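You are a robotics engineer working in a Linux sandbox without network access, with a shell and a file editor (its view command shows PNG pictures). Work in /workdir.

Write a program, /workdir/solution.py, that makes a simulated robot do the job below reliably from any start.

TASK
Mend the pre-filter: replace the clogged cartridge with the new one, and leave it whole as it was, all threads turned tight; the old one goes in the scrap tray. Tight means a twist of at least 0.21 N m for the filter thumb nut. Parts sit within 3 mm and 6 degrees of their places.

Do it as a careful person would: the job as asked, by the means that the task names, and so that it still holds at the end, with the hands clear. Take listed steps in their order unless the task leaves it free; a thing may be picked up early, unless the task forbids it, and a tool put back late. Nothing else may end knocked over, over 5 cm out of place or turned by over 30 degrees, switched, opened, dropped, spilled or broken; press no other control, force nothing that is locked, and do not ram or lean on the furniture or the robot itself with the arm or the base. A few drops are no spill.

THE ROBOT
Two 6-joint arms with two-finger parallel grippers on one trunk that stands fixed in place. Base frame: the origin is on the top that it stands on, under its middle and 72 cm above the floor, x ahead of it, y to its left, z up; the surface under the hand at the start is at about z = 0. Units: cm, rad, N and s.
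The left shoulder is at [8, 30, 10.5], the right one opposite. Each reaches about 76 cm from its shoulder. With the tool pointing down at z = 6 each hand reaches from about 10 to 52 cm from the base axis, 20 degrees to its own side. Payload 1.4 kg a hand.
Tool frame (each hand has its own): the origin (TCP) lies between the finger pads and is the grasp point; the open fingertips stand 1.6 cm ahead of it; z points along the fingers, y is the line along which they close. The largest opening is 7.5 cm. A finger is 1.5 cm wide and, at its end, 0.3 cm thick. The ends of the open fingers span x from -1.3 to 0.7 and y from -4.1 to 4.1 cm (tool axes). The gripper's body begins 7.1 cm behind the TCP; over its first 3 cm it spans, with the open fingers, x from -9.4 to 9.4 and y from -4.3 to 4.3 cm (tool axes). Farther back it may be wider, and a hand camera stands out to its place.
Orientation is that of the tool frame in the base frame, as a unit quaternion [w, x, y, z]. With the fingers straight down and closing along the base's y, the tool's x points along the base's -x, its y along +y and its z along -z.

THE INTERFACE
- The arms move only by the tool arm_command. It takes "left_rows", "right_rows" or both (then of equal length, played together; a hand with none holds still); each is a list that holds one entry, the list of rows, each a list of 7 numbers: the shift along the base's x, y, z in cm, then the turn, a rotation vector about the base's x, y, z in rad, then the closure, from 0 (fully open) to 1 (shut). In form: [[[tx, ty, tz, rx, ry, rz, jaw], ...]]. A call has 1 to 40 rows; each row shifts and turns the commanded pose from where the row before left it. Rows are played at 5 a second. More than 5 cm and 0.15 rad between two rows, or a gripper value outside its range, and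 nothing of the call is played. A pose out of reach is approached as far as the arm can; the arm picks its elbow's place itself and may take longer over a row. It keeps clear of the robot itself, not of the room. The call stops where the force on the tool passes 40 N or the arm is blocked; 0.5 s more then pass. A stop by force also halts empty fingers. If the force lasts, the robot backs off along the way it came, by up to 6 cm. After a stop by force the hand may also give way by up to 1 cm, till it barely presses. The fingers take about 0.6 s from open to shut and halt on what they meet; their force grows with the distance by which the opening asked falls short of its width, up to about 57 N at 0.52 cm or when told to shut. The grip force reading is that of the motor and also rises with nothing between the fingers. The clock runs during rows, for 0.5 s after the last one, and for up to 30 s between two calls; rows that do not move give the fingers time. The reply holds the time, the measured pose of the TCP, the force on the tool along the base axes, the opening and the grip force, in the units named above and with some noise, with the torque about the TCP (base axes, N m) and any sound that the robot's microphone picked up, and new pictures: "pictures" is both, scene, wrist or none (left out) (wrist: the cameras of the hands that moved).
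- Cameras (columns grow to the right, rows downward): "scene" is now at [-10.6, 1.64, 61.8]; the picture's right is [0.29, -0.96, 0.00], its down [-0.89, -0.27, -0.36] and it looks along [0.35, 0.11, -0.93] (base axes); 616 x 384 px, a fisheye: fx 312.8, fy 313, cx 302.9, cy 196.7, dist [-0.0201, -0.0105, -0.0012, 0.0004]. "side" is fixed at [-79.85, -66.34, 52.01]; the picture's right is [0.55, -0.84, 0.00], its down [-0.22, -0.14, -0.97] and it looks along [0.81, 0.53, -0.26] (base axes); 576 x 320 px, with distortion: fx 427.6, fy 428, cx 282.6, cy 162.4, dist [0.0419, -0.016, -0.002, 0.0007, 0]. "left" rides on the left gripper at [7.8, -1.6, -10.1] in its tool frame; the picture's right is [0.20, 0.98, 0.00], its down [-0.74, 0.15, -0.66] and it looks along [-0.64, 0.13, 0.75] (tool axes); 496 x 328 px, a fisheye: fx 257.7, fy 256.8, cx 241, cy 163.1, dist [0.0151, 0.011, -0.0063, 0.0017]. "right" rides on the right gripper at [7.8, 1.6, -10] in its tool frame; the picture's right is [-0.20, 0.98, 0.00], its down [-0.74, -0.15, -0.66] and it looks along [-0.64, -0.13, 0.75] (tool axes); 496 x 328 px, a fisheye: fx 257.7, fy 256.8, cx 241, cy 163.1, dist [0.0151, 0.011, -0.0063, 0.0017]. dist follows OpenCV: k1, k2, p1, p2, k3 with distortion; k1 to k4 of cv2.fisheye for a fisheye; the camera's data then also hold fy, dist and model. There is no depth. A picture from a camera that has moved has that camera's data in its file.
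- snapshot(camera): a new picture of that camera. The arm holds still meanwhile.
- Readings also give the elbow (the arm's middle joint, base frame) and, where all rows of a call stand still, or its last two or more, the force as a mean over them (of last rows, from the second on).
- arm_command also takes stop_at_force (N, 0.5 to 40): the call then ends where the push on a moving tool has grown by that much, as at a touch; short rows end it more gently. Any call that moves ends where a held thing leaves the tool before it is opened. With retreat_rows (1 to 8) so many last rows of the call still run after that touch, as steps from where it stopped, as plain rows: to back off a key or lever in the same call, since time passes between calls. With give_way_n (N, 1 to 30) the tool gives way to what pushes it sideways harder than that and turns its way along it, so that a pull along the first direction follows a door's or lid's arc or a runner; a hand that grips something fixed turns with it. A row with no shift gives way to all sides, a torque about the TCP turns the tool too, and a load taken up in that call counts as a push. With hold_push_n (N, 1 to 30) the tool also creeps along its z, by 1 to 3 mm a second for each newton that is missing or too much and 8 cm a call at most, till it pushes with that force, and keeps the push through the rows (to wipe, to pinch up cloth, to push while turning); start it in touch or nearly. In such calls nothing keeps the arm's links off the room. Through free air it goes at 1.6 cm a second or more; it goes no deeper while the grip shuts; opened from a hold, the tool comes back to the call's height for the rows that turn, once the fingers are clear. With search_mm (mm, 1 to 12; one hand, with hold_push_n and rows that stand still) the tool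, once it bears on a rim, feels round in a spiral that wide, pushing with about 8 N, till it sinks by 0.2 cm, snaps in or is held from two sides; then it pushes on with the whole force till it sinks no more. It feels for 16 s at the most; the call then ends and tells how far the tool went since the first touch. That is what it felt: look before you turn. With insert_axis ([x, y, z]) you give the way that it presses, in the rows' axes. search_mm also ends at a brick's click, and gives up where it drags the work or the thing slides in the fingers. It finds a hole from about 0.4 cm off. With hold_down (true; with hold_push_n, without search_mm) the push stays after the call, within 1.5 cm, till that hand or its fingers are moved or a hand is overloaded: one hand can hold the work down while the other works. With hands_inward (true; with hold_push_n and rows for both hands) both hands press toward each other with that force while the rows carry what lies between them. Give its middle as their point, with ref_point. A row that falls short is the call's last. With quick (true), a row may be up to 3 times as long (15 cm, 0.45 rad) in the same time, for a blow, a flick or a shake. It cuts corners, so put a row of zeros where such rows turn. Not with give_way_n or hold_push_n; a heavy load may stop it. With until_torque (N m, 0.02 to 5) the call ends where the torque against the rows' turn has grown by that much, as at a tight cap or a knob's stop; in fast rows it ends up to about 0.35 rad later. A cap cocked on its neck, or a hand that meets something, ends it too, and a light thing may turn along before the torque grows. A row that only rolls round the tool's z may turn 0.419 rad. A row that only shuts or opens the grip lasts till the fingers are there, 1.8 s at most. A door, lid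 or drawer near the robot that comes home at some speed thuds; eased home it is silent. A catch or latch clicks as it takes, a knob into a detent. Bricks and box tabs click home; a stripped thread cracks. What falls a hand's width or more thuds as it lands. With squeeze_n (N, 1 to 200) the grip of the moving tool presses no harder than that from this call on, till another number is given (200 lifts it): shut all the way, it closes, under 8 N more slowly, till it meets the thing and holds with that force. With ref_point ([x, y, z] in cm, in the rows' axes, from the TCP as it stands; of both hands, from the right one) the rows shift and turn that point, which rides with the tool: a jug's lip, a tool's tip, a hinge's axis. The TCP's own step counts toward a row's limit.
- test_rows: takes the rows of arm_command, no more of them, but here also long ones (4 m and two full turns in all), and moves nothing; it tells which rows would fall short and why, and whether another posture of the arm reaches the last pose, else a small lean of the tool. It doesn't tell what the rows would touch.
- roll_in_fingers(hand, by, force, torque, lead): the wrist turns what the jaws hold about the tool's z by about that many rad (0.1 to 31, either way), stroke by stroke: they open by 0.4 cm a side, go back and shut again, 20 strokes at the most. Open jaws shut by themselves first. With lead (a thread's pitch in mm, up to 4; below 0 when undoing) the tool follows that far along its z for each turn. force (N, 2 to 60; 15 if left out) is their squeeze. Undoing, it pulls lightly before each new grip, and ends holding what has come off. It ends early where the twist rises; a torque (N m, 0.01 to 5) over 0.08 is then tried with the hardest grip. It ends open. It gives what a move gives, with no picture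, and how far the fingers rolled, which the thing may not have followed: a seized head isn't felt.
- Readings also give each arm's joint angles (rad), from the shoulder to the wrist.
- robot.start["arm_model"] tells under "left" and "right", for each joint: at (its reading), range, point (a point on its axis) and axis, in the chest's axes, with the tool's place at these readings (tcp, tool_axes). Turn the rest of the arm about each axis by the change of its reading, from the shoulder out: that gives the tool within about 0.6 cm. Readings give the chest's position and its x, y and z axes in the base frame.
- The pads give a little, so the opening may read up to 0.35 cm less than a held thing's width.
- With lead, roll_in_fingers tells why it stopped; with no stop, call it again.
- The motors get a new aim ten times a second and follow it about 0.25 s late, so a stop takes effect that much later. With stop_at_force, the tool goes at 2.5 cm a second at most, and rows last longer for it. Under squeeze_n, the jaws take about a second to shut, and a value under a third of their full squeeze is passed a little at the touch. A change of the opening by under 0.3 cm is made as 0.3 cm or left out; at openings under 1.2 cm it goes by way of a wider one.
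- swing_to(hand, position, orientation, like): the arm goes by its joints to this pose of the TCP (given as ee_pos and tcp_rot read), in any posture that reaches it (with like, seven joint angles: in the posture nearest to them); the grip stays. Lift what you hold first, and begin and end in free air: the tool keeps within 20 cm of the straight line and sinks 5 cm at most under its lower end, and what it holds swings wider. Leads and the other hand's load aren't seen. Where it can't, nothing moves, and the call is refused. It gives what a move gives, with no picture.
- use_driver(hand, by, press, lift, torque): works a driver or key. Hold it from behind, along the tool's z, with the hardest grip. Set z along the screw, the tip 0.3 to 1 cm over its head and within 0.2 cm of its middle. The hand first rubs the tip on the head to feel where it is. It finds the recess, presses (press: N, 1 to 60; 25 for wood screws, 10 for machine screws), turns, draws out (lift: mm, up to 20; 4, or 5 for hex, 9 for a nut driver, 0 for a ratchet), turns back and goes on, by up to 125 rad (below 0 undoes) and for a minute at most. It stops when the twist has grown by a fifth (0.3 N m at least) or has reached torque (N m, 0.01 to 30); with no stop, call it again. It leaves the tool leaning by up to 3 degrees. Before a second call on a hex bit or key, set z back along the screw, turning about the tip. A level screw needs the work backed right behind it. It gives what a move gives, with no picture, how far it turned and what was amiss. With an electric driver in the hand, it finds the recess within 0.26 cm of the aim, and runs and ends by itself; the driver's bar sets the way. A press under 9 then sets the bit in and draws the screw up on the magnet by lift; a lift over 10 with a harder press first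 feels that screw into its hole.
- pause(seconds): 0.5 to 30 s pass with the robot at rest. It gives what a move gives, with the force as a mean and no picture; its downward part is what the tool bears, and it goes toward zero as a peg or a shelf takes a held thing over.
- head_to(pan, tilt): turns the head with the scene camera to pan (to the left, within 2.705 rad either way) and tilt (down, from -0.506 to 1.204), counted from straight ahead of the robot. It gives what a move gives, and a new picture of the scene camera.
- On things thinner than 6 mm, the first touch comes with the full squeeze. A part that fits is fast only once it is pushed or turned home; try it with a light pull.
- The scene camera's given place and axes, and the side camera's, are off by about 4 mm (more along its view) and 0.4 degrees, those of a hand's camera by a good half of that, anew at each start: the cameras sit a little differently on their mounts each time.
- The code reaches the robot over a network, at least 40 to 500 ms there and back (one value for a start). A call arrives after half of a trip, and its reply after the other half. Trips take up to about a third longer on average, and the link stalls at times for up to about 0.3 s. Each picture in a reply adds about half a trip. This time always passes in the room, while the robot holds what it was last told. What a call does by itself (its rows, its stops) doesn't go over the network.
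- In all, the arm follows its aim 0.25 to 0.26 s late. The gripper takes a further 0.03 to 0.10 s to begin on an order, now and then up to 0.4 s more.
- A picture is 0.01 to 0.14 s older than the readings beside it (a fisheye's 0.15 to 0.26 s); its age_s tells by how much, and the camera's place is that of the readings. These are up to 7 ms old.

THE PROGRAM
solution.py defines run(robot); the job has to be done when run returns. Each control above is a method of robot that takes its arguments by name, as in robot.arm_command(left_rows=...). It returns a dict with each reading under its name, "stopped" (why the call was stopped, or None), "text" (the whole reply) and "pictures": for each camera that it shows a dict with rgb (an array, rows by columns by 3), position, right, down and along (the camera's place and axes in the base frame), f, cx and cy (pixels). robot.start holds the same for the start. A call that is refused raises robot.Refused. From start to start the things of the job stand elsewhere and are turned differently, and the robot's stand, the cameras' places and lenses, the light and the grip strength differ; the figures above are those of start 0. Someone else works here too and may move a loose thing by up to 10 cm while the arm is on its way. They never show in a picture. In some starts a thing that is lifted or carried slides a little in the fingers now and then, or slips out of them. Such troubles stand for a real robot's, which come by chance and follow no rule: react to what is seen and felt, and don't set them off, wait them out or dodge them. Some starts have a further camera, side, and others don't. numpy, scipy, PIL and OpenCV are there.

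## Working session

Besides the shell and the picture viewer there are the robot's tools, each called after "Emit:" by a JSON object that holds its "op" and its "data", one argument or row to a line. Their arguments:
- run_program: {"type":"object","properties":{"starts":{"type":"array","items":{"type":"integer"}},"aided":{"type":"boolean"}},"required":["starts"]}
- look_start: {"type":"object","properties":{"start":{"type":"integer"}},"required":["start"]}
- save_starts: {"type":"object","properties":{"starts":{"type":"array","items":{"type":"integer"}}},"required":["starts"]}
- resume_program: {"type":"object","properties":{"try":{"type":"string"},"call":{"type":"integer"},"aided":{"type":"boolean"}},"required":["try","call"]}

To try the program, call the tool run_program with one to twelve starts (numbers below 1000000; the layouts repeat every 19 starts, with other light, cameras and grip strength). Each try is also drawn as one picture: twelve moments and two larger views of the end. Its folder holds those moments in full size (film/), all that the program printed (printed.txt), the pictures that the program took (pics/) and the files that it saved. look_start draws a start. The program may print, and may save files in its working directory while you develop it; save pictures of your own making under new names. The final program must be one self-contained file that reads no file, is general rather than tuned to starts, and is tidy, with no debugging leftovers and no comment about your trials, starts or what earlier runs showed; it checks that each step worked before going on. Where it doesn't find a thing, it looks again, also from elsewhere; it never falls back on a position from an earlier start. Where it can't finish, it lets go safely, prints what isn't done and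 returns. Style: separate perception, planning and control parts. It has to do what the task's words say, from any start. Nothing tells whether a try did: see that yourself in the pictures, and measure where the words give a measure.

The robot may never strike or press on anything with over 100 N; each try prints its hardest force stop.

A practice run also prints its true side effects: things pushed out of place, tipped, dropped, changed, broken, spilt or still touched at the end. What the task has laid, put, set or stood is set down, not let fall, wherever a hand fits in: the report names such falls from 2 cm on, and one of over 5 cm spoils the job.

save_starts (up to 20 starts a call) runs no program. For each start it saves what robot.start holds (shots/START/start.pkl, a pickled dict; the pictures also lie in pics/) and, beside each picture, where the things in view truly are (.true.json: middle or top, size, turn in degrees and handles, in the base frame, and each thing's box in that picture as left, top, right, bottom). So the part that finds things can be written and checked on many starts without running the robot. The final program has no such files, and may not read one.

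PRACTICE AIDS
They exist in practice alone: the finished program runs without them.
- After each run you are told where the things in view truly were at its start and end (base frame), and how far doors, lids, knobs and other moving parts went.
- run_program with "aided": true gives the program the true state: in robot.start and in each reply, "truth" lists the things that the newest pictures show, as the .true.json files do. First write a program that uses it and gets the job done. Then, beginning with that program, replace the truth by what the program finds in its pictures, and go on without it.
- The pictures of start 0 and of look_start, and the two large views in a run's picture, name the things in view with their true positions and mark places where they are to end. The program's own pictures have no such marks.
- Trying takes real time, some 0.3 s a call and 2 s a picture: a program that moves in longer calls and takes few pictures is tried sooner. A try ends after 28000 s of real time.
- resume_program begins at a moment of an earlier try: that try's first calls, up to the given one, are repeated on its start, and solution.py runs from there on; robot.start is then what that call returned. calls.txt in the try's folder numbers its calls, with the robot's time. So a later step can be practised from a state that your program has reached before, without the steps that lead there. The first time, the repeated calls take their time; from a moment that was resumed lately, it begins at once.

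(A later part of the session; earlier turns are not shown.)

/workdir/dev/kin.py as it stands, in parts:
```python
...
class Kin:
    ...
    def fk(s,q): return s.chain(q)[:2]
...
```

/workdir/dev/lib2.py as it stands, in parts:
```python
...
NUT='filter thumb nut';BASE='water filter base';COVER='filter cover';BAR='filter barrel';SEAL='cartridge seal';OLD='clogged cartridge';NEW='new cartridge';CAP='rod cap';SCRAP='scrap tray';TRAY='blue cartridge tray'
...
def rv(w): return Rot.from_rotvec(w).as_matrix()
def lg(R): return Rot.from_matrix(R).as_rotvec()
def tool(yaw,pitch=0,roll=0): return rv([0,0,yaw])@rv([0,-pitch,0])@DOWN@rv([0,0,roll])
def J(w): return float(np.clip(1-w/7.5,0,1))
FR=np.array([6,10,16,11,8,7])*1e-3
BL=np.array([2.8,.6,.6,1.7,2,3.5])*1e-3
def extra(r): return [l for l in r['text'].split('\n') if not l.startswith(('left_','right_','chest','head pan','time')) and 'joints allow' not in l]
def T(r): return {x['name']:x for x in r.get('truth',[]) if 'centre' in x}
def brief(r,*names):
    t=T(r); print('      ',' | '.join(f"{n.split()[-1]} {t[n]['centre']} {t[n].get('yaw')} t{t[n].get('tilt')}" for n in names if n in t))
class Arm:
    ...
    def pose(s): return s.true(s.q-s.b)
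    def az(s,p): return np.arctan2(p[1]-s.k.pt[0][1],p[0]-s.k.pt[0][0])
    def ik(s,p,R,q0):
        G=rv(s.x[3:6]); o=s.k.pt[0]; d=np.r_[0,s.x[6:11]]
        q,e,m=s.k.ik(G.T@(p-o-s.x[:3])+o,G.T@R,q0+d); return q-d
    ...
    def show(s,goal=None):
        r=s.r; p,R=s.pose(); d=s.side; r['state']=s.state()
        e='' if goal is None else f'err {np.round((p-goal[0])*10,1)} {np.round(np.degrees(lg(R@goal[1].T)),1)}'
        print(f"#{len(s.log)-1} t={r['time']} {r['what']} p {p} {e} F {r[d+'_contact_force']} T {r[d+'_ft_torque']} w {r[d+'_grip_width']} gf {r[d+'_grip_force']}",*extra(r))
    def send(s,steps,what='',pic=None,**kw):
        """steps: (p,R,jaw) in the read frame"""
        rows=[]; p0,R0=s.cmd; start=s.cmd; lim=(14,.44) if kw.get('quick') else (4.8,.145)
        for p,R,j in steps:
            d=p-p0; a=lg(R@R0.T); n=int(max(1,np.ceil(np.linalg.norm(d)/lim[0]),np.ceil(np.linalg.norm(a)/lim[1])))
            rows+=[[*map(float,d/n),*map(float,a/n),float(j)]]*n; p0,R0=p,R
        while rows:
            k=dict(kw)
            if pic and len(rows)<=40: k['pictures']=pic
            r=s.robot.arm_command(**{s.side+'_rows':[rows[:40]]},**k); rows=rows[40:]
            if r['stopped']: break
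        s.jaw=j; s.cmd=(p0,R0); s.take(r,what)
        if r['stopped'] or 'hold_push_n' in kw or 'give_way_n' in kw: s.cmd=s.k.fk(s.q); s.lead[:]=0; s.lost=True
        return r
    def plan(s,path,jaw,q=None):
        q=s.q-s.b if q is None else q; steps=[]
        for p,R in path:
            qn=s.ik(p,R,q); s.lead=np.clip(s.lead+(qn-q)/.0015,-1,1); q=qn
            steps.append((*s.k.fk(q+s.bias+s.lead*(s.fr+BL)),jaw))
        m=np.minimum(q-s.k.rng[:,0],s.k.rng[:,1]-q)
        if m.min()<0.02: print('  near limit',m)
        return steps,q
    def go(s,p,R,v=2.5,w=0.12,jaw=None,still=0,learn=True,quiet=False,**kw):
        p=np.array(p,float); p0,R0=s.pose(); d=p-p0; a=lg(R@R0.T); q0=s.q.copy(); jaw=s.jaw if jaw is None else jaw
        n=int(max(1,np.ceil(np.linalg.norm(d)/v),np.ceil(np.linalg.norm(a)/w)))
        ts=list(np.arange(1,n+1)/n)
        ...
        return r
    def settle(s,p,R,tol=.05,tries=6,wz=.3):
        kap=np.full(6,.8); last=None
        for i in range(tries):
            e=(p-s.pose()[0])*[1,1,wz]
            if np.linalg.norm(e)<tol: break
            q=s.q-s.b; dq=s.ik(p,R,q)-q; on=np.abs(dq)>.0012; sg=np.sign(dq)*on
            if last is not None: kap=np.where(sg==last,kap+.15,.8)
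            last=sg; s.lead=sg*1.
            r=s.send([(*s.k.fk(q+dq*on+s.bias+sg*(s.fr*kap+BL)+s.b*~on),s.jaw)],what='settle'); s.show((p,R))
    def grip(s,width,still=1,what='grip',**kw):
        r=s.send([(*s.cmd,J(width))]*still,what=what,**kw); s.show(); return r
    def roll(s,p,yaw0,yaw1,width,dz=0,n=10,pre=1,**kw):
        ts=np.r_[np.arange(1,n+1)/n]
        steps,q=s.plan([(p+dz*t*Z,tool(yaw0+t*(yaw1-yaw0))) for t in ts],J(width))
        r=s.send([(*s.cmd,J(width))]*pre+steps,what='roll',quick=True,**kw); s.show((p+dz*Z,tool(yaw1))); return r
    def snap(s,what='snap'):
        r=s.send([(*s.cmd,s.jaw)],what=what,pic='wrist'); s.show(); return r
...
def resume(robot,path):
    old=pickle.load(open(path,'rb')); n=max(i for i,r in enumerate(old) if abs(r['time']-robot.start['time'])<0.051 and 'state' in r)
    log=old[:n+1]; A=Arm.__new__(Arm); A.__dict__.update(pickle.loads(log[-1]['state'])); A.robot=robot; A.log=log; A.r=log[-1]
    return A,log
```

View /workdir/runs/007_start0/film.png

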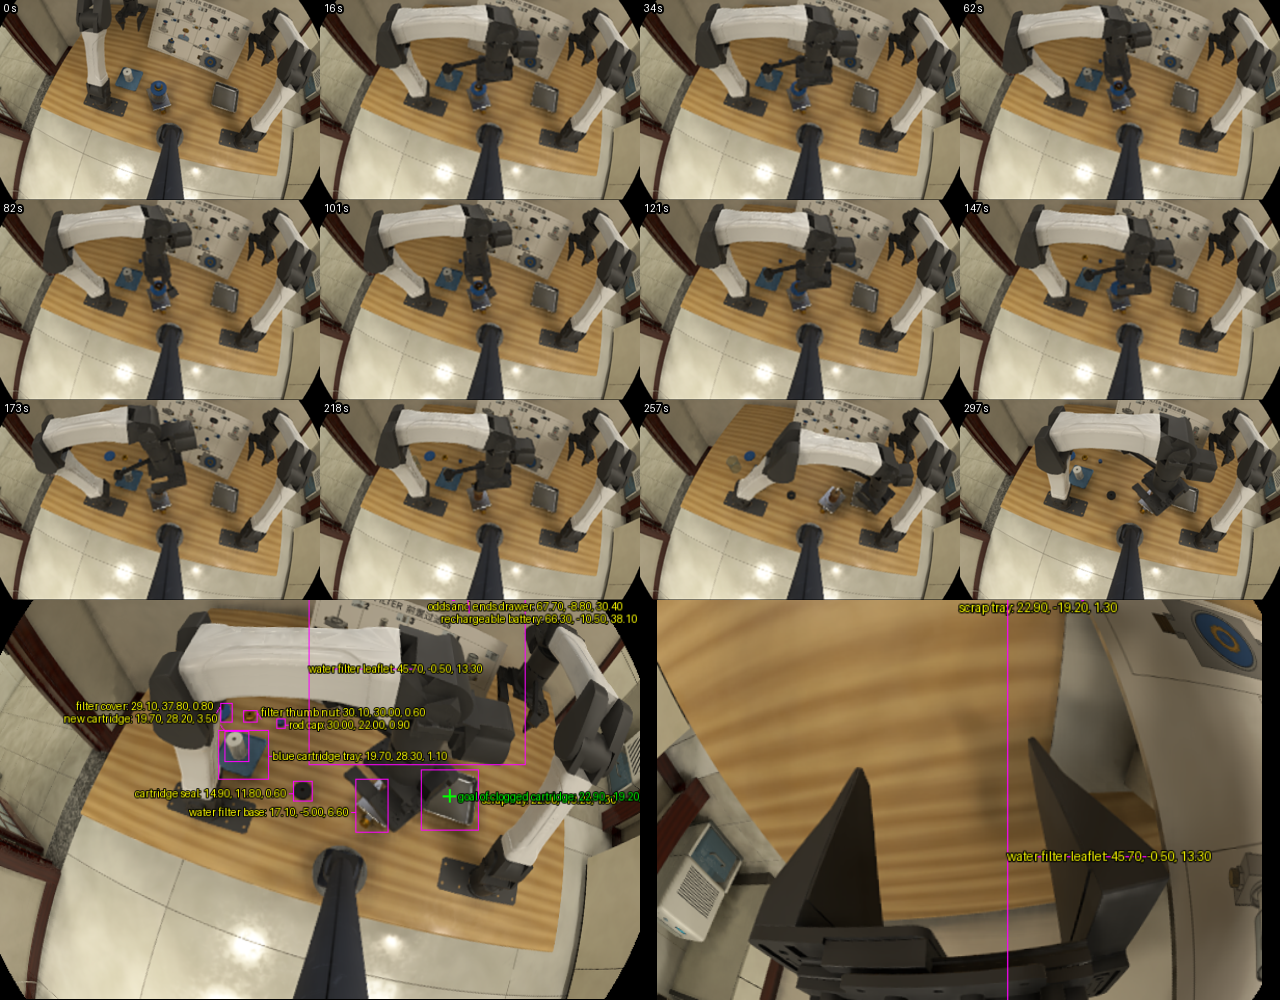

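```bash
cd /workdir; cat dev/mont.py; ls runs/007_start0/pics | head -40; sed -n '/^#116/p;/^#23 /,/^#27 /p' runs/007_start0/printed.txt; grep -n "^11[3-7] " runs/007_start0/calls.txt;  grep -n "lifted cartridge seal" runs/007_start2/printed.txt; python3 dev/mont.py -c 4 $(ls runs/007_start0/pics/*left.png | head -21 | tail -20)
```

```text
import sys,os
from PIL import Image, ImageDraw
def mont(files,out,cols=4,scale=1.0,crop=None,rot=False):
    ims=[]
    for f in files:
        im=Image.open(f).convert('RGB')
        if crop: im=im.crop(crop)
        if rot: im=im.rotate(180)
        im=im.resize((int(im.width*scale),int(im.height*scale)),Image.BICUBIC)
        ImageDraw.Draw(im).text((3,3),os.path.basename(f),fill=(255,255,0))
        ims.append(im)
    w=max(i.width for i in ims);h=max(i.height for i in ims)
    W=Image.new('RGB',(w*min(cols,len(ims)),h*((len(ims)+cols-1)//cols)))
    for i,im in enumerate(ims): W.paste(im,(w*(i%cols),h*(i//cols)))
    W.save(out)
if __name__=='__main__':
    import argparse
    a=argparse.ArgumentParser(); a.add_argument('files',nargs='+'); a.add_argument('-o',default='/workdir/tmp/m.png'); a.add_argument('-c',type=int,default=4); a.add_argument('-s',type=float,default=1); a.add_argument('--crop'); a.add_argument('-r',action='store_true')
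    a=a.parse_args(); mont(a.files,a.o,a.c,a.s,tuple(map(int,a.crop.split(','))) if a.crop else None,a.r)
000_left.json
000_left.png
000_right.json
000_right.png
000_scene.json
000_scene.png
000_side.json
000_side.png
005_left.json
005_left.png
011_left.json
011_left.png
015_left.json
015_left.png
019_left.json
019_left.png
024_left.json
024_left.png
075_left.json
075_left.png
077_left.json
077_left.png
081_left.json
081_left.png
086_left.json
086_left.png
089_left.json
089_left.png
094_left.json
094_left.png
097_left.json
097_left.png
101_left.json
101_left.png
106_left.json
106_left.png
110_left.json
110_left.png
115_left.json
115_left.png
#23 t=36.0 sync p [14.03  8.52 12.94]  F [0.7, -0.9, 1.2] T [-0.04, 0.04, 0.01] w 4.29 gf 0.1
#24 t=37.9 roll p [14.03  8.97 13.26] err [-0.7  4.7  2.1] [-0.  -0.   5.7] F [1.3, -1.6, 1.3] T [-0.02, 0.02, -0.01] w 4.29 gf 0.1
#25 t=41.5 roll p [13.93  8.58 13.2 ] err [-1.7  0.8  0.9] [-0.2  0.  -3.3] F [0.3, -2.8, 1.4] T [-0.2, -0.06, -0.05] w 2.75 gf 15.6
       nut [14.1, 8.5, 11.7] 50.0 t0 | base [14.1, 8.5, 6.6] -145.0 t0 | cover [14.1, 8.5, 10.4] -145.0 t0
#26 t=44.7 roll p [14.05  8.89 13.17] err [-0.5  3.9  0.6] [ 0.2 -0.   5.8] F [1.3, -1.5, 2.6] T [-0.03, -0.01, -0.01] w 4.24 gf 0.0
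#27 t=48.2 roll p [13.94  8.64 13.1 ] err [-1.6  1.4 -0.6] [-0.3  0.1 -6.2] F [-0.3, -3.0, -1.1] T [-0.28, -0.07, -0.04] w 2.9 gf 32.5
#116 t=223.2  p [13.14 21.28 15.74] err [  11.4 -247.2    0.3] [ -0.   -0.3 -92.6] F [-0.1, -1.6, 1.3] T [-0.06, 0.0, -0.03] w 3.58 gf 6.2 left hand out of reach, approached as far as the arm can: row 8 (row 8: joint 4 at its end (1 is at the shoulder); short by 2.0 cm and 0.105 rad)
113:113 218.1 s arm_command
114:114 220.0 s arm_command
115:115 220.8 s arm_command
116:116 223.2 s arm_command
117:117 229.0 s arm_command
163:#122 t=241.4 lifted cartridge seal p [17.28  9.51 15.7 ]  F [-2.6, 3.0, -2.5] T [-0.03, -0.06, 0.05] w 3.67 gf 9.6
```

View /workdir/tmp/m.png

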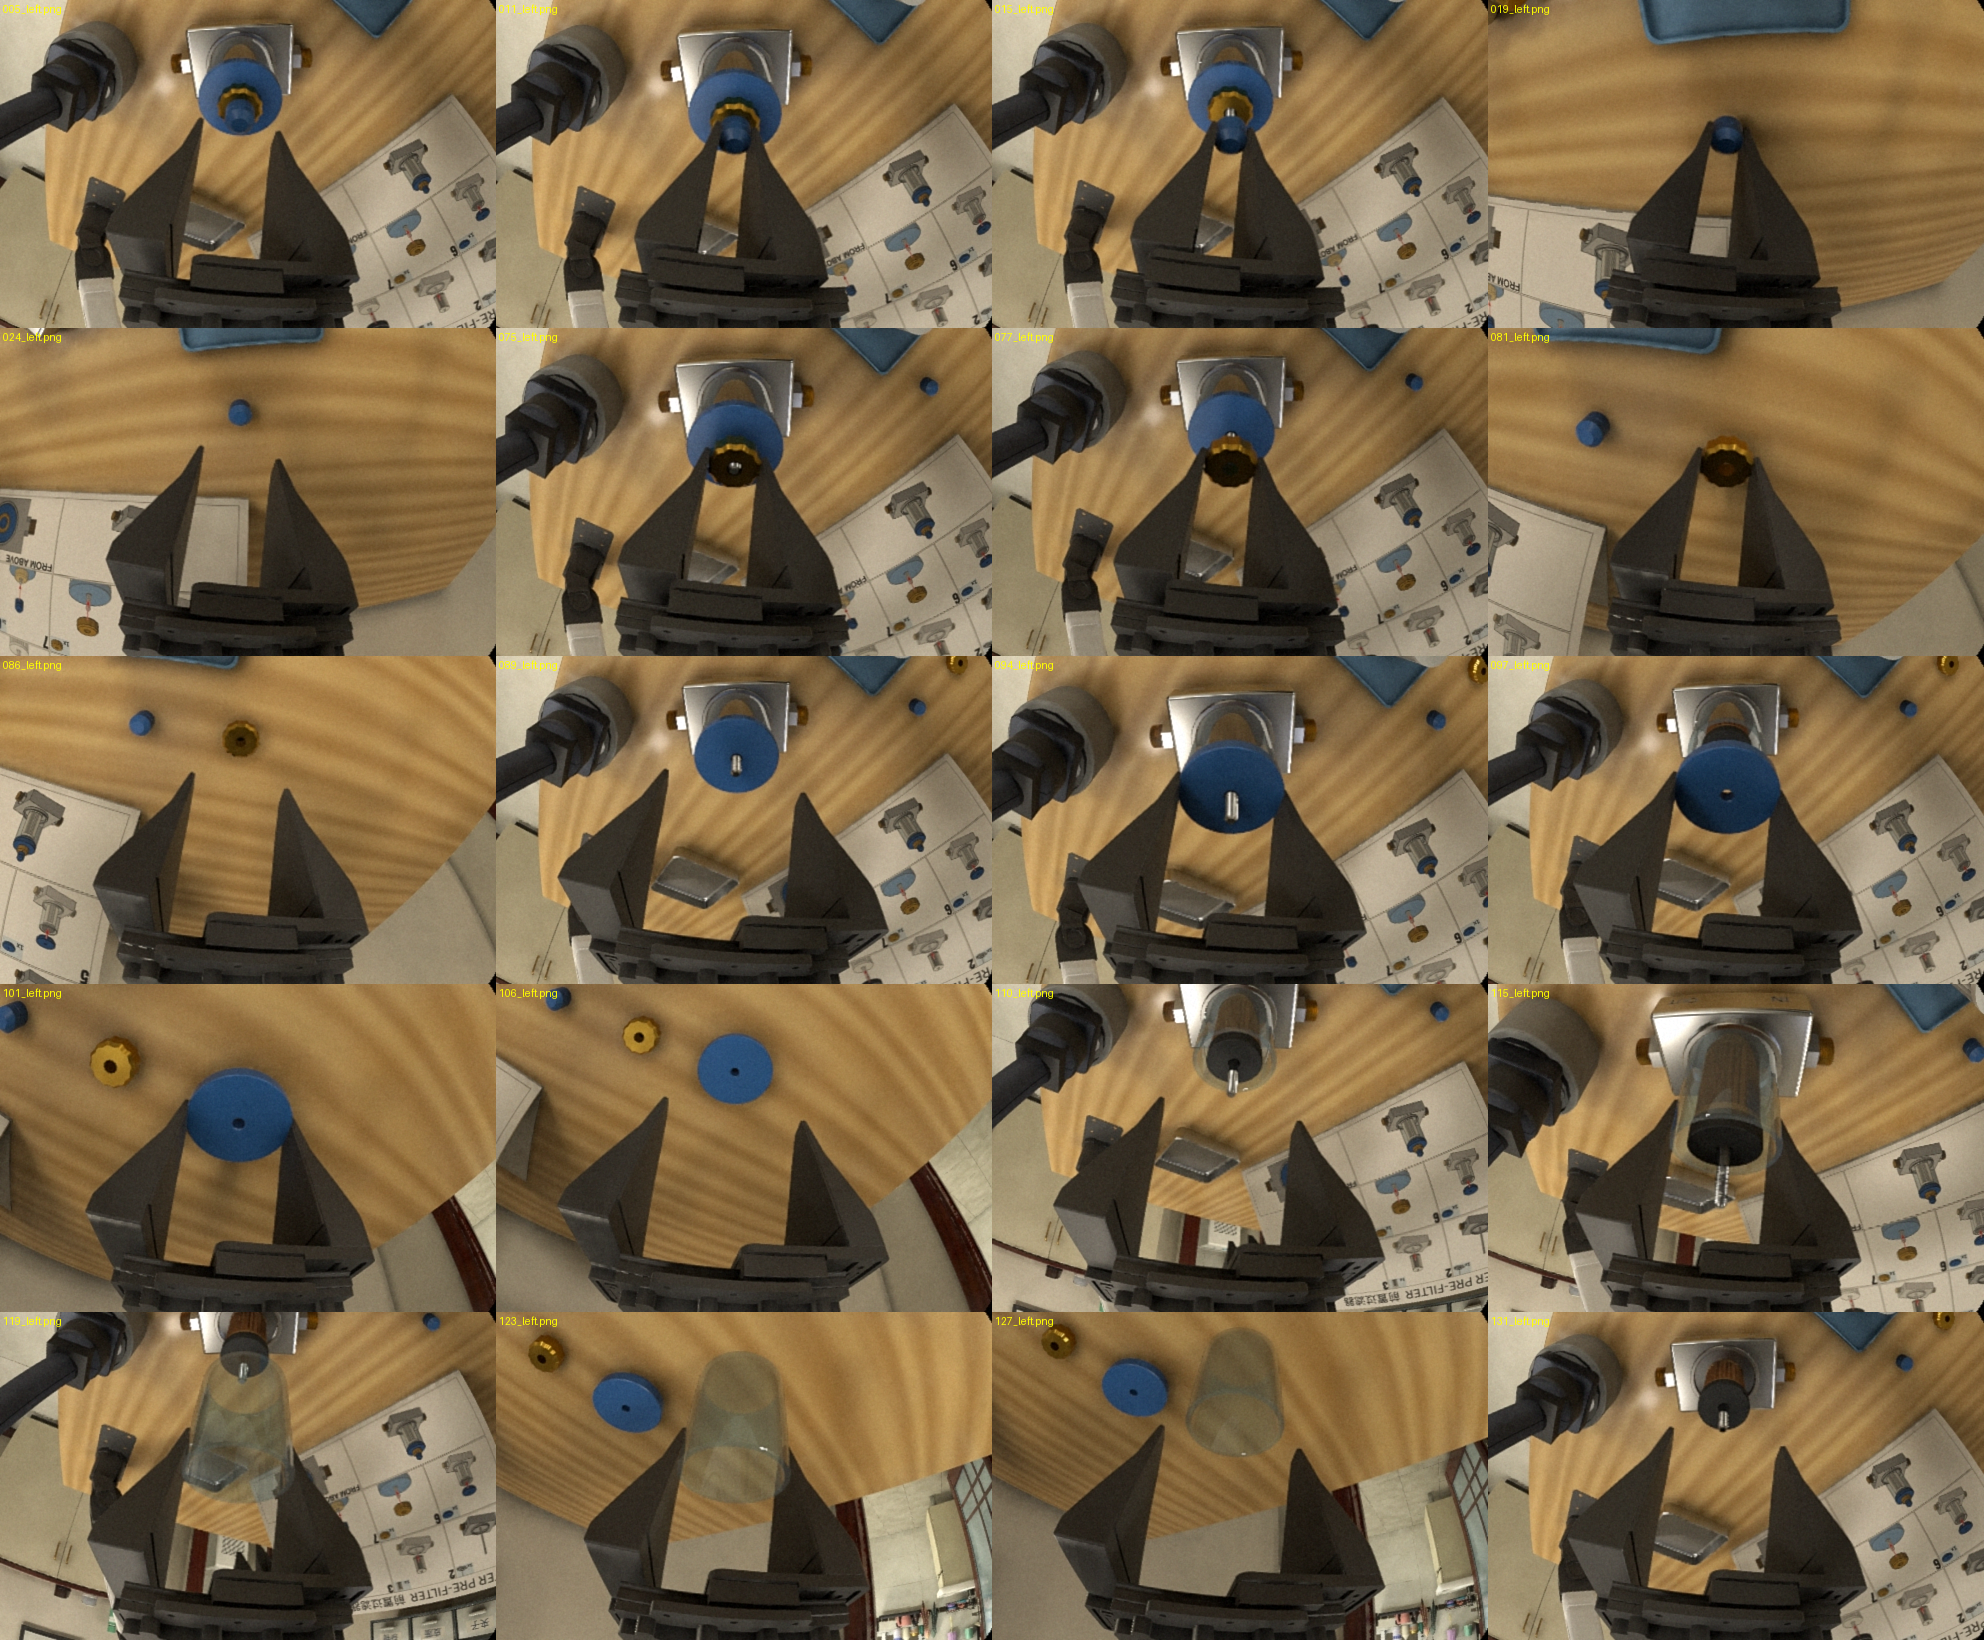

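```bash
cd /workdir; python3 - <<'E'
s=open('dev/lib2.py').read()
s=s.replace("""            if r['stopped']: break
""","""            short='as far as the arm can' in r['text']
            if r['stopped'] or short: break
""")
s=s.replace("""s.lead[:]=0; s.lost=True
""","""s.lead[:]=0; s.lost=True
        if short: s.show(); raise RuntimeError('short')
""")
s=s.replace("""    def settle(""","""    def travel(s,p,R,**kw):
        p0,R0=s.pose(); c=s.k.pt[0]*[1,1,0]; a0,a1=s.az(p0),s.az(p); u0=rv(-a0*Z)@(p0-c); u1=rv(-a1*Z)@(p-c)
        S0=rv(-a0*Z)@R0; w=lg(rv(-a1*Z)@R@S0.T)
        n=int(max(2,np.ceil((abs(a1-a0)*max(u0[0],u1[0])+np.linalg.norm(u1-u0))/2.8),np.ceil((abs(a1-a0)+np.linalg.norm(w))/.125)))
        ts=list(np.arange(1,n)/n)+[1-.35/n,1-.1/n,1]
        path=[(c+rv((a0+t*(a1-a0))*Z)@(u0+t*(u1-u0)),rv((a0+t*(a1-a0))*Z)@rv(t*w)@S0) for t in ts]
        jaw=kw.pop('jaw',None); steps,q=s.plan(path,s.jaw if jaw is None else jaw); r=s.send(steps,what='travel',**kw); s.show((p,R)); return r
    def settle(""")
open('dev/lib2.py','w').write(s)
E
cat > solution.py <<'E'
import sys; sys.path.insert(0,'/workdir/dev')
from lib2 import *
def run(robot):
    log=[robot.start]; t0=time.time()
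    A=Arm(robot,'left',log); out=[]
    def cmdq(qs,tag,still=0):
        r=A.send([(*A.k.fk(q),0) for q in qs+qs[-1:]*still],quick=True); out.append((tag,qs[-1],A.q.copy(),r['time']))
    try:
        A.go([28,29.5,20],tool(0,0.4))
        for r in (12,14,16,18,20,22):
          for z in (3,8):
            line=''
            for pit in (0,.2,.35,.5):
                for psi in (0,.5,1.,1.5):
                    p=np.array([6+r,30,z]); R=tool(psi,pit); p0,R0=A.cmd
                    t=robot.test_rows(left_rows=[[[*map(float,p-p0),*map(float,lg(R@R0.T)),0]]])
                    tx=t['text']; ok='short' not in tx
                    if r==12 and z==3 and psi in(0,1.5) and pit in (0,.5): print({k:v for k,v in t.items() if k!='pictures'})
                    line+='.' if ok else ('J' if 'joint' in tx else 'X')
                line+=' '
            print(r,z,line)
        A.go([28,30,24],tool(0,0.7)); q0=A.q.copy()
        for j,v in ((0,.08),(1,.05),(2,.05),(3,.08),(4,.08),(5,.12),(5,.3)):
            e=np.eye(6)[j]*v
            cmdq([q0-2*e],'pre',4)
            for st in (0,1,4):
                for sg in (1,-1):
                    cmdq([q0+sg*e*k for k in (-1,0,1,2)],(j,v,sg,st),st)
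            cmdq([q0],'pre',1)
    finally:
        pickle.dump(out,open('out.pkl','wb')); print('real',time.time()-t0)
E
```

```text
(no output)
```

Emit:
{"op": "run_program", "data": {
  "starts": [3,12],
  "aided": true
}}

```text
start 3: the program ran to its end; ended at 174 s after 250 calls; force stops 0; side effects: none; picture: runs/008_start3/film.png
truly, at the start (base frame, cm): water filter base middle [15.3, 9.9, 6.6], turned -104.0 degrees; new cartridge middle [20.4, 29.9, 3.5], turned -89.0 degrees; filter barrel middle [15.3, 9.9, 6.6], turned -104.0 degrees; filter cover middle [15.3, 9.9, 10.3], turned -104.0 degrees; filter thumb nut middle [15.3, 9.9, 11.7], turned -104.0 degrees; rod cap middle [15.3, 9.9, 13.3], turned -104.0 degrees; clogged cartridge middle [15.3, 9.9, 6.0], turned -104.0 degrees; scrap tray top [21.6, -19.4, 0.4], turned -93.0 degrees; blue cartridge tray middle [20.4, 29.9, 1.1], turned -89.0 degrees; scrap tray middle [21.6, -19.4, 1.3], turned -93.0 degrees; water filter leaflet middle [45.0, 0.5, 13.3], turned -107.0 degrees; flat batteries drawer middle [67.7, 18.8, 30.4], slid to 0.0 (shut 0.0, open 9.0); spare pegs drawer middle [67.7, 9.6, 30.4], slid to 0.0 (shut 0.0, open 9.0); odds and ends drawer middle [67.7, -8.8, 30.4], slid to 0.0 (shut 0.0, open 9.0); coat buttons drawer middle [67.7, 18.8, 37.0], slid to 0.0 (shut 0.0, open 9.0); spare batteries drawer middle [67.7, -8.8, 37.0], slid to 0.0 (shut 0.0, open 9.0)
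truly, at the end (base frame, cm): water filter base middle [15.3, 9.9, 6.6], turned -104.0 degrees; new cartridge middle [20.4, 29.9, 3.5], turned -89.0 degrees; filter barrel middle [15.3, 9.9, 6.6], turned -104.0 degrees; filter cover middle [15.3, 9.9, 10.3], turned -104.0 degrees; filter thumb nut middle [15.3, 9.9, 11.7], turned -104.0 degrees; rod cap middle [15.3, 9.9, 13.3], turned -104.0 degrees; clogged cartridge middle [15.3, 9.9, 6.0], turned -104.0 degrees; scrap tray top [21.6, -19.4, 0.4], turned -93.0 degrees; scrap tray middle [21.6, -19.4, 1.3], turned -93.0 degrees; blue cartridge tray middle [20.4, 29.9, 1.1], turned -89.0 degrees; water filter leaflet middle [45.0, 0.5, 13.3], turned -107.0 degrees; odds and ends drawer middle [67.7, -8.8, 30.4], slid to 0.0 (shut 0.0, open 9.0); flat batteries drawer middle [67.7, 18.8, 30.4], slid to 0.0 (shut 0.0, open 9.0); spare batteries drawer middle [67.7, -8.8, 37.0], slid to 0.0 (shut 0.0, open 9.0); coat buttons drawer middle [67.7, 18.8, 37.0], slid to 0.0 (shut 0.0, open 9.0); rubber bands drawer middle [67.7, 0.4, 30.4], slid to 0.0 (shut 0.0, open 9.0)
truly, parts that move: flat batteries drawer slides from 0 (shut) to 90 (open) mm: 0 at the start, 0 to 0 on the way, 0 at the end; spare pegs drawer slides from 0 (shut) to 90 (open) mm: 0 at the start, 0 to 0 on the way, 0 at the end; odds and ends drawer slides from 0 (shut) to 90 (open) mm: 0 at the start, 0 to 0 on the way, 0 at the end; coat buttons drawer slides from 0 (shut) to 90 (open) mm: 0 at the start, 0 to 0 on the way, 0 at the end; spare batteries drawer slides from 0 (shut) to 90 (open) mm: 0 at the start, 0 to 0 on the way, 0 at the end; rubber bands drawer slides from 0 (shut) to 90 (open) mm: 0 at the start, 0 to 0 on the way, 0 at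 the end
l', 'centre': [15.3, 9.9, 6.6], 'size': [5.6, 5.6, 7.2], 'yaw': -104.0, 'tilt': 0, 'foot_top_z': [3.0, 10.2]}, {'name': 'filter cover', 'centre': [15.3, 9.9, 10.3], 'size': [5.8, 5.5, 1.5], 'yaw': -104.0, 'tilt': 0, 'foot_top_z': [9.6, 11.1]}, {'name': 'filter thumb nut', 'centre': [15.3, 9.9, 11.7], 'size': [3.0, 3.0, 1.2], 'yaw': -104.0, 'tilt': 0, 'foot_top_z': [11.1, 12.3]}, {'name': 'rod cap', 'centre': [15.3, 9.9, 13.3], 'size': [1.8, 1.8, 1.7], 'yaw': -104.0, 'tilt': 0, 'foot_top_z': [12.4, 14.1]}, {'name': 'clogged cartridge', 'centre': [15.3, 9.9, 6.0], 'size': [3.6, 3.6, 6.0], 'yaw': -104.0, 'tilt': 0, 'foot_top_z': [3.0, 9.0]}, {'name': 'scrap tray', 'top': [21.6, -19.4, 0.4], 'size': [11.0, 11.0], 'yaw': -93.0}, {'name': 'blue cartridge tray', 'centre': [20.4, 29.9, 1.1], 'size': [10.0, 10.0, 2.1], 'yaw': -89.0, 'tilt': 0, 'foot_top_z': [0.0, 2.1]}, {'name': 'scrap tray', 'centre': [21.6, -19.4, 1.3], 'size': [12.0, 12.0, 2.5], 'yaw': -93.0, 'tilt': 0, 'foot_top_z': [0.0, 2.5]}, {'name': 'water filter leaflet', 'centre': [45.0, 0.5, 13.3], 'size': [42.0, 19.3, 26.5], 'yaw': -107.0, 'tilt': 0, 'foot_top_z': [0.0, 26.5]}, {'name': 'odds and ends drawer', 'centre': [67.7, -8.8, 30.4], 'handles': [[61.0, -8.8, 30.0]], 'moves': 'slides', 'axis': [-1.0, 0.0, 0.0], 'now': 0.0, 'shut_open': [0.0, 9.0]}, {'name': 'flat batteries drawer', 'centre': [67.7, 18.8, 30.4], 'handles': [[61.0, 18.8, 30.0]], 'moves': 'slides', 'axis': [-1.0, 0.0, 0.0], 'now': 0.0, 'shut_open': [0.0, 9.0]}, {'name': 'spare batteries drawer', 'centre': [67.7, -8.8, 37.0], 'handles': [[61.0, -8.8, 36.6]], 'moves': 'slides', 'axis': [-1.0, 0.0, 0.0], 'now': 0.0, 'shut_open': [0.0, 9.0]}, {'name': 'coat buttons drawer', 'centre': [67.7, 18.8, 37.0], 'handles': [[61.0, 18.8, 36.6]], 'moves':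 'slides', 'axis': [-1.0, 0.0, 0.0], 'now': 0.0, 'shut_open': [0.0, 9.0]}, {'name': 'rubber bands drawer', 'centre': [67.7, 0.4, 30.4], 'handles': [[61.0, 0.4, 30.0]], 'moves': 'slides', 'axis': [-1.0, 0.0, 0.0], 'now': 0.0, 'shut_open': [0.0, 9.0]}]}
12 3 X..X X.XX XXXX XXXX 
12 8 X... X..X X..X X.XX 
14 3 X... X... X... X... 
14 8 .... X... X... X... 
16 3 .... X... X... X... 
16 8 .... .... X... X... 
18 3 .... X... X... X... 
18 8 .... .... .... X... 
20 3 .... .... X... X... 
20 8 .... .... .... X... 
22 3 .... .... .... .... 
22 8 .... .... .... .... 
#2 t=68.9  p [27.77 30.19 24.  ] err [-2.3  1.9 -0. ] [0.  0.5 0.3] F [1.5, -0.9, 2.6] T [0.0, 0.1, 0.04] w 7.51 gf 0.1
real 254.7888240814209

start 12: the program ran to its end; ended at 145 s after 250 calls; force stops 0; side effects: none; picture: runs/008_start12/film.png
truly, at the start (base frame, cm): water filter base middle [19.6, 11.3, 6.6], turned -74.0 degrees; new cartridge middle [19.9, 30.2, 3.5], turned -92.0 degrees; cartridge seal middle [19.6, 11.3, 9.6], turned -74.0 degrees; filter barrel middle [19.6, 11.3, 6.6], turned -74.0 degrees; filter cover middle [19.6, 11.3, 10.3], turned -74.0 degrees; filter thumb nut middle [19.6, 11.3, 11.7], turned -74.0 degrees; rod cap middle [19.6, 11.3, 13.3], turned -74.0 degrees; clogged cartridge middle [19.6, 11.3, 6.0], turned -74.0 degrees; scrap tray top [20.5, -20.0, 0.4], turned -90.0 degrees; blue cartridge tray middle [19.9, 30.2, 1.1], turned -92.0 degrees; scrap tray middle [20.5, -20.0, 1.3], turned -90.0 degrees; water filter leaflet middle [41.1, 4.8, 13.3], turned -92.0 degrees; odds and ends drawer middle [67.7, -8.8, 30.4], slid to 0.0 (shut 0.0, open 9.0); rechargeable battery middle [66.3, -10.5, 38.1], turned 90.0 degrees; rechargeable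 battery middle [64.2, -7.1, 38.1], turned 90.0 degrees; spare batteries drawer middle [67.7, -8.8, 37.0], slid to 0.0 (shut 0.0, open 9.0)
truly, at the end (base frame, cm): water filter base middle [19.6, 11.3, 6.6], turned -74.0 degrees; new cartridge middle [19.9, 30.2, 3.5], turned -92.0 degrees; cartridge seal middle [19.6, 11.3, 9.6], turned -74.0 degrees; filter barrel middle [19.6, 11.3, 6.6], turned -74.0 degrees; filter cover middle [19.6, 11.3, 10.3], turned -74.0 degrees; filter thumb nut middle [19.6, 11.3, 11.7], turned -74.0 degrees; rod cap middle [19.6, 11.3, 13.3], turned -74.0 degrees; clogged cartridge middle [19.6, 11.3, 6.0], turned -74.0 degrees; scrap tray top [20.5, -20.0, 0.4], turned -90.0 degrees; blue cartridge tray middle [19.9, 30.2, 1.1], turned -92.0 degrees; scrap tray middle [20.5, -20.0, 1.3], turned -90.0 degrees; water filter leaflet middle [41.1, 4.8, 13.3], turned -92.0 degrees; odds and ends drawer middle [67.7, -8.8, 30.4], slid to 0.0 (shut 0.0, open 9.0); rechargeable battery middle [66.3, -10.5, 38.1], turned 90.0 degrees; rechargeable battery middle [64.2, -7.1, 38.1], turned 90.0 degrees; flat batteries drawer middle [67.7, 18.8, 30.4], slid to 0.0 (shut 0.0, open 9.0)
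truly, parts that move: odds and ends drawer slides from 0 (shut) to 90 (open) mm: 0 at the start, 0 to 0 on the way, 0 at the end; spare batteries drawer slides from 0 (shut) to 90 (open) mm: 0 at the start, 0 to 0 on the way, 0 at the end; flat batteries drawer slides from 0 (shut) to 90 (open) mm: 0 at the start, 0 to 0 on the way, 0 at the end; coat buttons drawer slides from 0 (shut) to 90 (open) mm: 0 at the start, 0 to 0 on the way, 0 at the end
.9, 30.2, 3.5], 'size': [3.6, 3.6, 6.0], 'yaw': -92.0, 'tilt': 0, 'foot_top_z': [0.5, 6.5]}, {'name': 'cartridge seal', 'centre': [19.6, 11.3, 9.6], 'size': [3.8, 3.8, 1.1], 'yaw': -74.0, 'tilt': 0, 'foot_top_z': [9.0, 10.1]}, {'name': 'filter barrel', 'centre': [19.6, 11.3, 6.6], 'size': [5.6, 5.6, 7.2], 'yaw': -74.0, 'tilt': 0, 'foot_top_z': [3.0, 10.2]}, {'name': 'filter cover', 'centre': [19.6, 11.3, 10.3], 'size': [5.8, 5.5, 1.5], 'yaw': -74.0, 'tilt': 0, 'foot_top_z': [9.6, 11.1]}, {'name': 'filter thumb nut', 'centre': [19.6, 11.3, 11.7], 'size': [3.0, 3.0, 1.2], 'yaw': -74.0, 'tilt': 0, 'foot_top_z': [11.1, 12.3]}, {'name': 'rod cap', 'centre': [19.6, 11.3, 13.3], 'size': [1.8, 1.8, 1.7], 'yaw': -74.0, 'tilt': 0, 'foot_top_z': [12.4, 14.1]}, {'name': 'clogged cartridge', 'centre': [19.6, 11.3, 6.0], 'size': [3.6, 3.6, 6.0], 'yaw': -74.0, 'tilt': 0, 'foot_top_z': [3.0, 9.0]}, {'name': 'scrap tray', 'top': [20.5, -20.0, 0.4], 'size': [11.0, 11.0], 'yaw': -90.0}, {'name': 'blue cartridge tray', 'centre': [19.9, 30.2, 1.1], 'size': [10.0, 10.0, 2.1], 'yaw': -92.0, 'tilt': 0, 'foot_top_z': [0.0, 2.1]}, {'name': 'scrap tray', 'centre': [20.5, -20.0, 1.3], 'size': [12.0, 12.0, 2.5], 'yaw': -90.0, 'tilt': 0, 'foot_top_z': [0.0, 2.5]}, {'name': 'water filter leaflet', 'centre': [41.1, 4.8, 13.3], 'size': [42.0, 19.3, 26.5],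 'yaw': -92.0, 'tilt': 0, 'foot_top_z': [0.0, 26.5]}, {'name': 'odds and ends drawer', 'centre': [67.7, -8.8, 30.4], 'handles': [[61.0, -8.8, 30.0]], 'moves': 'slides', 'axis': [-1.0, 0.0, 0.0], 'now': 0.0, 'shut_open': [0.0, 9.0]}, {'name': 'rechargeable battery', 'centre': [66.3, -10.5, 38.1], 'size': [1.4, 1.3, 5.0], 'yaw': 90.0, 'tilt': 0, 'foot_top_z': [35.6, 40.6]}, {'name': 'rechargeable battery', 'centre': [64.2, -7.1, 38.1], 'size': [1.4, 1.3, 5.0], 'yaw': 90.0, 'tilt': 0, 'foot_top_z': [35.6, 40.6]}, {'name': 'spare batteries drawer', 'centre': [67.7, -8.8, 37.0], 'handles': [[61.0, -8.8, 36.6]], 'moves': 'slides', 'axis': [-1.0, 0.0, 0.0], 'now': 0.0, 'shut_open': [0.0, 9.0]}]}
12 3 X..X X.XX XXXX XXXX 
12 8 X... X..X X..X X.XX 
14 3 X... X... X... X... 
14 8 .... X... X... X... 
16 3 .... X... X... X... 
16 8 .... .... X... X... 
18 3 .... X... X... X... 
18 8 .... .... .... X... 
20 3 .... .... X... X... 
20 8 .... .... .... .... 
22 3 .... .... .... .... 
22 8 .... .... .... .... 
#2 t=45.6  p [27.83 30.05 23.82] err [-1.7  0.5 -1.8] [0.1 0.7 0.2] F [0.9, -2.2, 2.5] T [-0.02, 0.09, 0.04] w 7.49 gf 0.0
real 222.3487629890442
```

```bash
cd /workdir; grep -o "'text': [^']*'[^']*'" runs/008_start3/printed.txt | cut -c1-600; head -c 500 runs/008_start3/printed.txt; echo; cat > tmp/a.py <<'E'
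import sys; sys.path.insert(0,'dev')
from lib2 import *
np.set_printoptions(precision=1)
for d in (3,12):
    o=pickle.load(open(f'runs/008_start{d}/out.pkl','rb')); res={}
    for i,a in enumerate(o):
        if a[0]!='pre': j,v,sg,st=a[0]; res.setdefault((j,v),[]).append((a[1]-a[2])[j]*1000*sg)
    for k,v in res.items(): print(k,np.array(v))
E
python3 tmp/a.py
```

```text
'text': "left hand would fall short: row 1 (row 1: the arm would meet the robot's body; short by 5.5 cm and 0.105 rad; no clear posture reaches the last pose from here; it does with the tool turned by [-0.367, 0.367, 0.0] rad about the base axes)", '
'text': "left hand would fall short: row 1 (row 1: the arm would meet the robot's body; short by 2.5 cm and 0.192 rad; no clear posture reaches the last pose from here; it does with the tool turned by [-0.175, 0.192, 0.0] rad about the base axes)", '
'text': "left hand would fall short: row 1 (row 1: the arm would meet the robot's body; short by 9.2 cm and 0.07 rad; no clear posture reaches the last pose from here)", '
'text': "left hand would fall short: row 1 (row 1: the arm would meet the robot's body; short by 3.2 cm and 0.262 rad; no clear posture reaches the last pose from here; it does with the tool turned by [0.017, 0.227, 0.122] rad about the base axes)", '
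#1 t=2.3  p [27.97 29.45 19.93] err [-0.3 -0.5 -0.7] [-0.1  0.2  0. ] F [2.8, 1.1, 2.9] T [-0.03, -0.05, 0.0] w 7.51 gf 0.1
{'stopped': None, 'text': "left hand would fall short: row 1 (row 1: the arm would meet the robot's body; short by 5.5 cm and 0.105 rad; no clear posture reaches the last pose from here; it does with the tool turned by [-0.367, 0.367, 0.0] rad about the base axes)", 'left hand would fall short': "row 1 (row 1: the arm would meet the robot's body; short by 5.5 cm and 0.105 r
(0, 0.08) [12.   9.3  3.7 -2.5  3.3 11.2]
(1, 0.05) [ 5.5  3.9  8.8 -1.   9.9  1. ]
(2, 0.05) [17.4 24.6  8.7 22.7 16.5 16.6]
(3, 0.08) [38.1 40.9 19.6 27.2  9.2 23.2]
(4, 0.08) [36.1 34.8 20.4 18.3  9.8  9.5]
(5, 0.12) [49.7 46.3 20.8 11.9 12.3 13.1]
(5, 0.3) [100.1 103.4  30.9  33.3   0.6  13. ]
(0, 0.08) [16.2 13.6  4.2 10.2  3.6  4.3]
(1, 0.05) [9.4 4.9 6.  4.3 7.8 7.6]
(2, 0.05) [14.4 21.6 12.8 23.2 12.6 15.5]
(3, 0.08) [38.4 43.8 18.2 23.2 20.2 19.9]
(4, 0.08) [17.7 35.6 13.1 24.4  9.9 10.7]
(5, 0.12) [46.4 32.7 17.  19.9 11.2 13. ]
(5, 0.3) [ 95.  100.5  34.8  33.1  15.4  11.9]
```

```bash
cd /workdir; python3 - <<'E'
s=open('dev/lib2.py').read()
old=s[s.index("    def plan("):s.index("    def go(")]
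new='''    def plan(s,path,jaw,q=None):
        q=s.q-s.b if q is None else q; Q=[q]; steps=[]
        for p,R in path: Q.append(s.ik(p,R,Q[-1]))
        for i in range(1,len(Q)):
            q=Q[i]; s.lead=np.clip(s.lead+(q-Q[i-1])/.0015,-1,1)
            v=(Q[i+1]-Q[i-1])/.4 if i+1<len(Q) else 0
            steps.append((*s.k.fk(q+s.bias+s.lead*(s.fr+BL)+v*TAU),jaw))
        m=np.minimum(q-s.k.rng[:,0],s.k.rng[:,1]-q)
        if m.min()<0.02: print('  near limit',m)
        return steps,q
'''
s=s.replace(old,new).replace("BL=np.array([2.8","TAU=np.array([0,0,0,.09,.09,.09])\nBL=np.array([2.8")
s=s.replace("ts=np.r_[np.arange(1,n+1)/n]","ts=np.cumsum(np.r_[.4,np.ones(n-1),.5,.1]); ts/=ts[-1]")
open('dev/lib2.py','w').write(s)
E
cat > dev/exp.py <<'E'
from lib2 import *
spots={CAP:(30,22),NUT:(30,30),COVER:(29,38),BAR:(21,42),SEAL:(12,46)}
class X:
    def __init__(s,robot,path):
        s.A,s.log=resume(robot,path); s.t=T(s.log[0]); s.robot=robot
        s.o=np.array([14.1,8.5,0]) if s.t[BASE]['centre'][0]<15 else np.array([17.25,9.57,0])
    def where(s,n):
        for r in s.log[::-1]:
            if n in T(r): return np.array(T(r)[n]['centre'])*[1,1,0]
    def base(s):
        c=s.where(BASE)
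        if np.abs(c-s.o).max()>.07: s.o[:]=c; print('base moved',s.o)
    def put(s,name,foot,pitch,wopen,sp=None,floor=0):
        A=s.A; h=A.pose()[0][2]; sp=np.array([*spots[name],0.]) if sp is None else sp; R=tool(A.az(sp),pitch)
        A.travel(sp+h*Z,R); A.go(sp+(floor+foot+1.2)*Z,R); A.snap('carry '+name); brief(A.r,name)
        A.go(sp+(floor+foot-.15)*Z,R,v=.3,learn=False); brief(A.r,name)
        A.mem[name]=A.pose(); A.grip(wopen,3); brief(A.r,name)
        A.go(sp+10.5*Z,R); A.snap('stashed '+name); brief(A.r,name)
        A.go(sp+16*Z,R)
    def pick(s,name,c,zg,R,wopen,wshut,zup,zover=16):
        A=s.A; A.travel(c+zover*Z,R,jaw=J(wopen)); A.go(c+(zg+5)*Z,R); A.snap('over '+name)
        A.go(c+(zg+1)*Z,R); A.go(c+zg*Z,R,v=.4); A.settle(c+zg*Z,R,.07,wz=1)
        A.grip(wshut,4); p,Rt=A.pose(); A.snap('held '+name); brief(A.r,name,BASE)
        A.go(c+(zg+2.5)*Z,R,v=.5,learn=False); brief(A.r,name,BASE)
        A.go(c+zup*Z,R,v=1,learn=False); A.snap('lifted '+name); brief(A.r,name,BASE)
        return p[2]
    def thread(s,name,foot,zin,zend,pitch,wopen,off=(0,0,0)):
        A=s.A; s.base(); o=s.o+off; R=tool(A.az(o),pitch)
        A.travel(o+max(13.1+foot+.8,A.pose()[0][2])*Z,R)
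        A.go(o+(zin+foot+.3)*Z,R,v=.8); A.settle(o+(zin+foot+.3)*Z,R,.05); A.snap('before '+name); brief(A.r,name,BASE)
        A.go(o+(zin+foot-.5)*Z,R,v=.2,learn=False); brief(A.r,name,BASE)
        if A.pose()[0][2]-(zin+foot-.5)>.3: print('BLOCKED'); return False
        if zin-zend>2: A.go(o+(zend+foot+1)*Z,R,v=.6,learn=False); brief(A.r,name,BASE)
        A.go(o+(zend+foot-.25)*Z,R,v=.25,learn=False); A.snap('seated '+name); brief(A.r,name,BASE)
        if wopen:
            A.grip(wopen,3); brief(A.r,name,BASE); A.go(o+16.3*Z,R); A.snap('after '+name); brief(A.r,name,BASE)
        return True
    def save(s): pickle.dump(s.log,open('log.pkl','wb'))
E
cat > solution.py <<'E'
import sys; sys.path.insert(0,'/workdir/dev')
from exp import *
def run(robot):
    S=0 if T(robot.start)[BASE]['centre'][0]<15 else 2
    x=X(robot,f'/workdir/runs/007_start{S}/log.pkl'); A=x.A
    try:
        x.put(SEAL,1.8,0,6)
        o=x.o
        z=x.pick(OLD,o,8.2,tool(A.az(o),.45),6,3.3,19.0,zover=18)
        x.put(OLD,z-3,.45,6,x.where(SCRAP)+[-1,2,0],.4)
        A.travel(o+20*Z,tool(A.az(o),.3)); A.snap('rod')
        c=x.where(NEW)
        z=x.pick(NEW,c,5.3,tool(A.az(c)-.8,.25),6,3.3,17)
        if not x.thread(NEW,z-.5,13.1,3,.25,6): return
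        c=x.where(SEAL); z=x.pick(SEAL,c,1.85,tool(A.az(c)),6,3.4,15.7)
        if not x.thread(SEAL,z,13.1,9,0,6): return
        c=x.where(BAR); z=x.pick(BAR,c,6.2,tool(A.az(c),.3),7.5,5.2,20)
        if not x.thread(BAR,z,10.1,3,.3,7.5): return
        c=x.where(COVER); z=x.pick(COVER,c,2.25,tool(A.az(c)),7.5,5.3,15.9)
        if not x.thread(COVER,z,13.1,9.6,0,7.5): return
        c=x.where(NUT); z=x.pick(NUT,c,1.9,tool(A.az(c)),5,2.55,15.7)
        if not x.thread(NUT,z,13.1,11.7,0,None): return
    finally: x.save()
E
```

```text
(no output)
```

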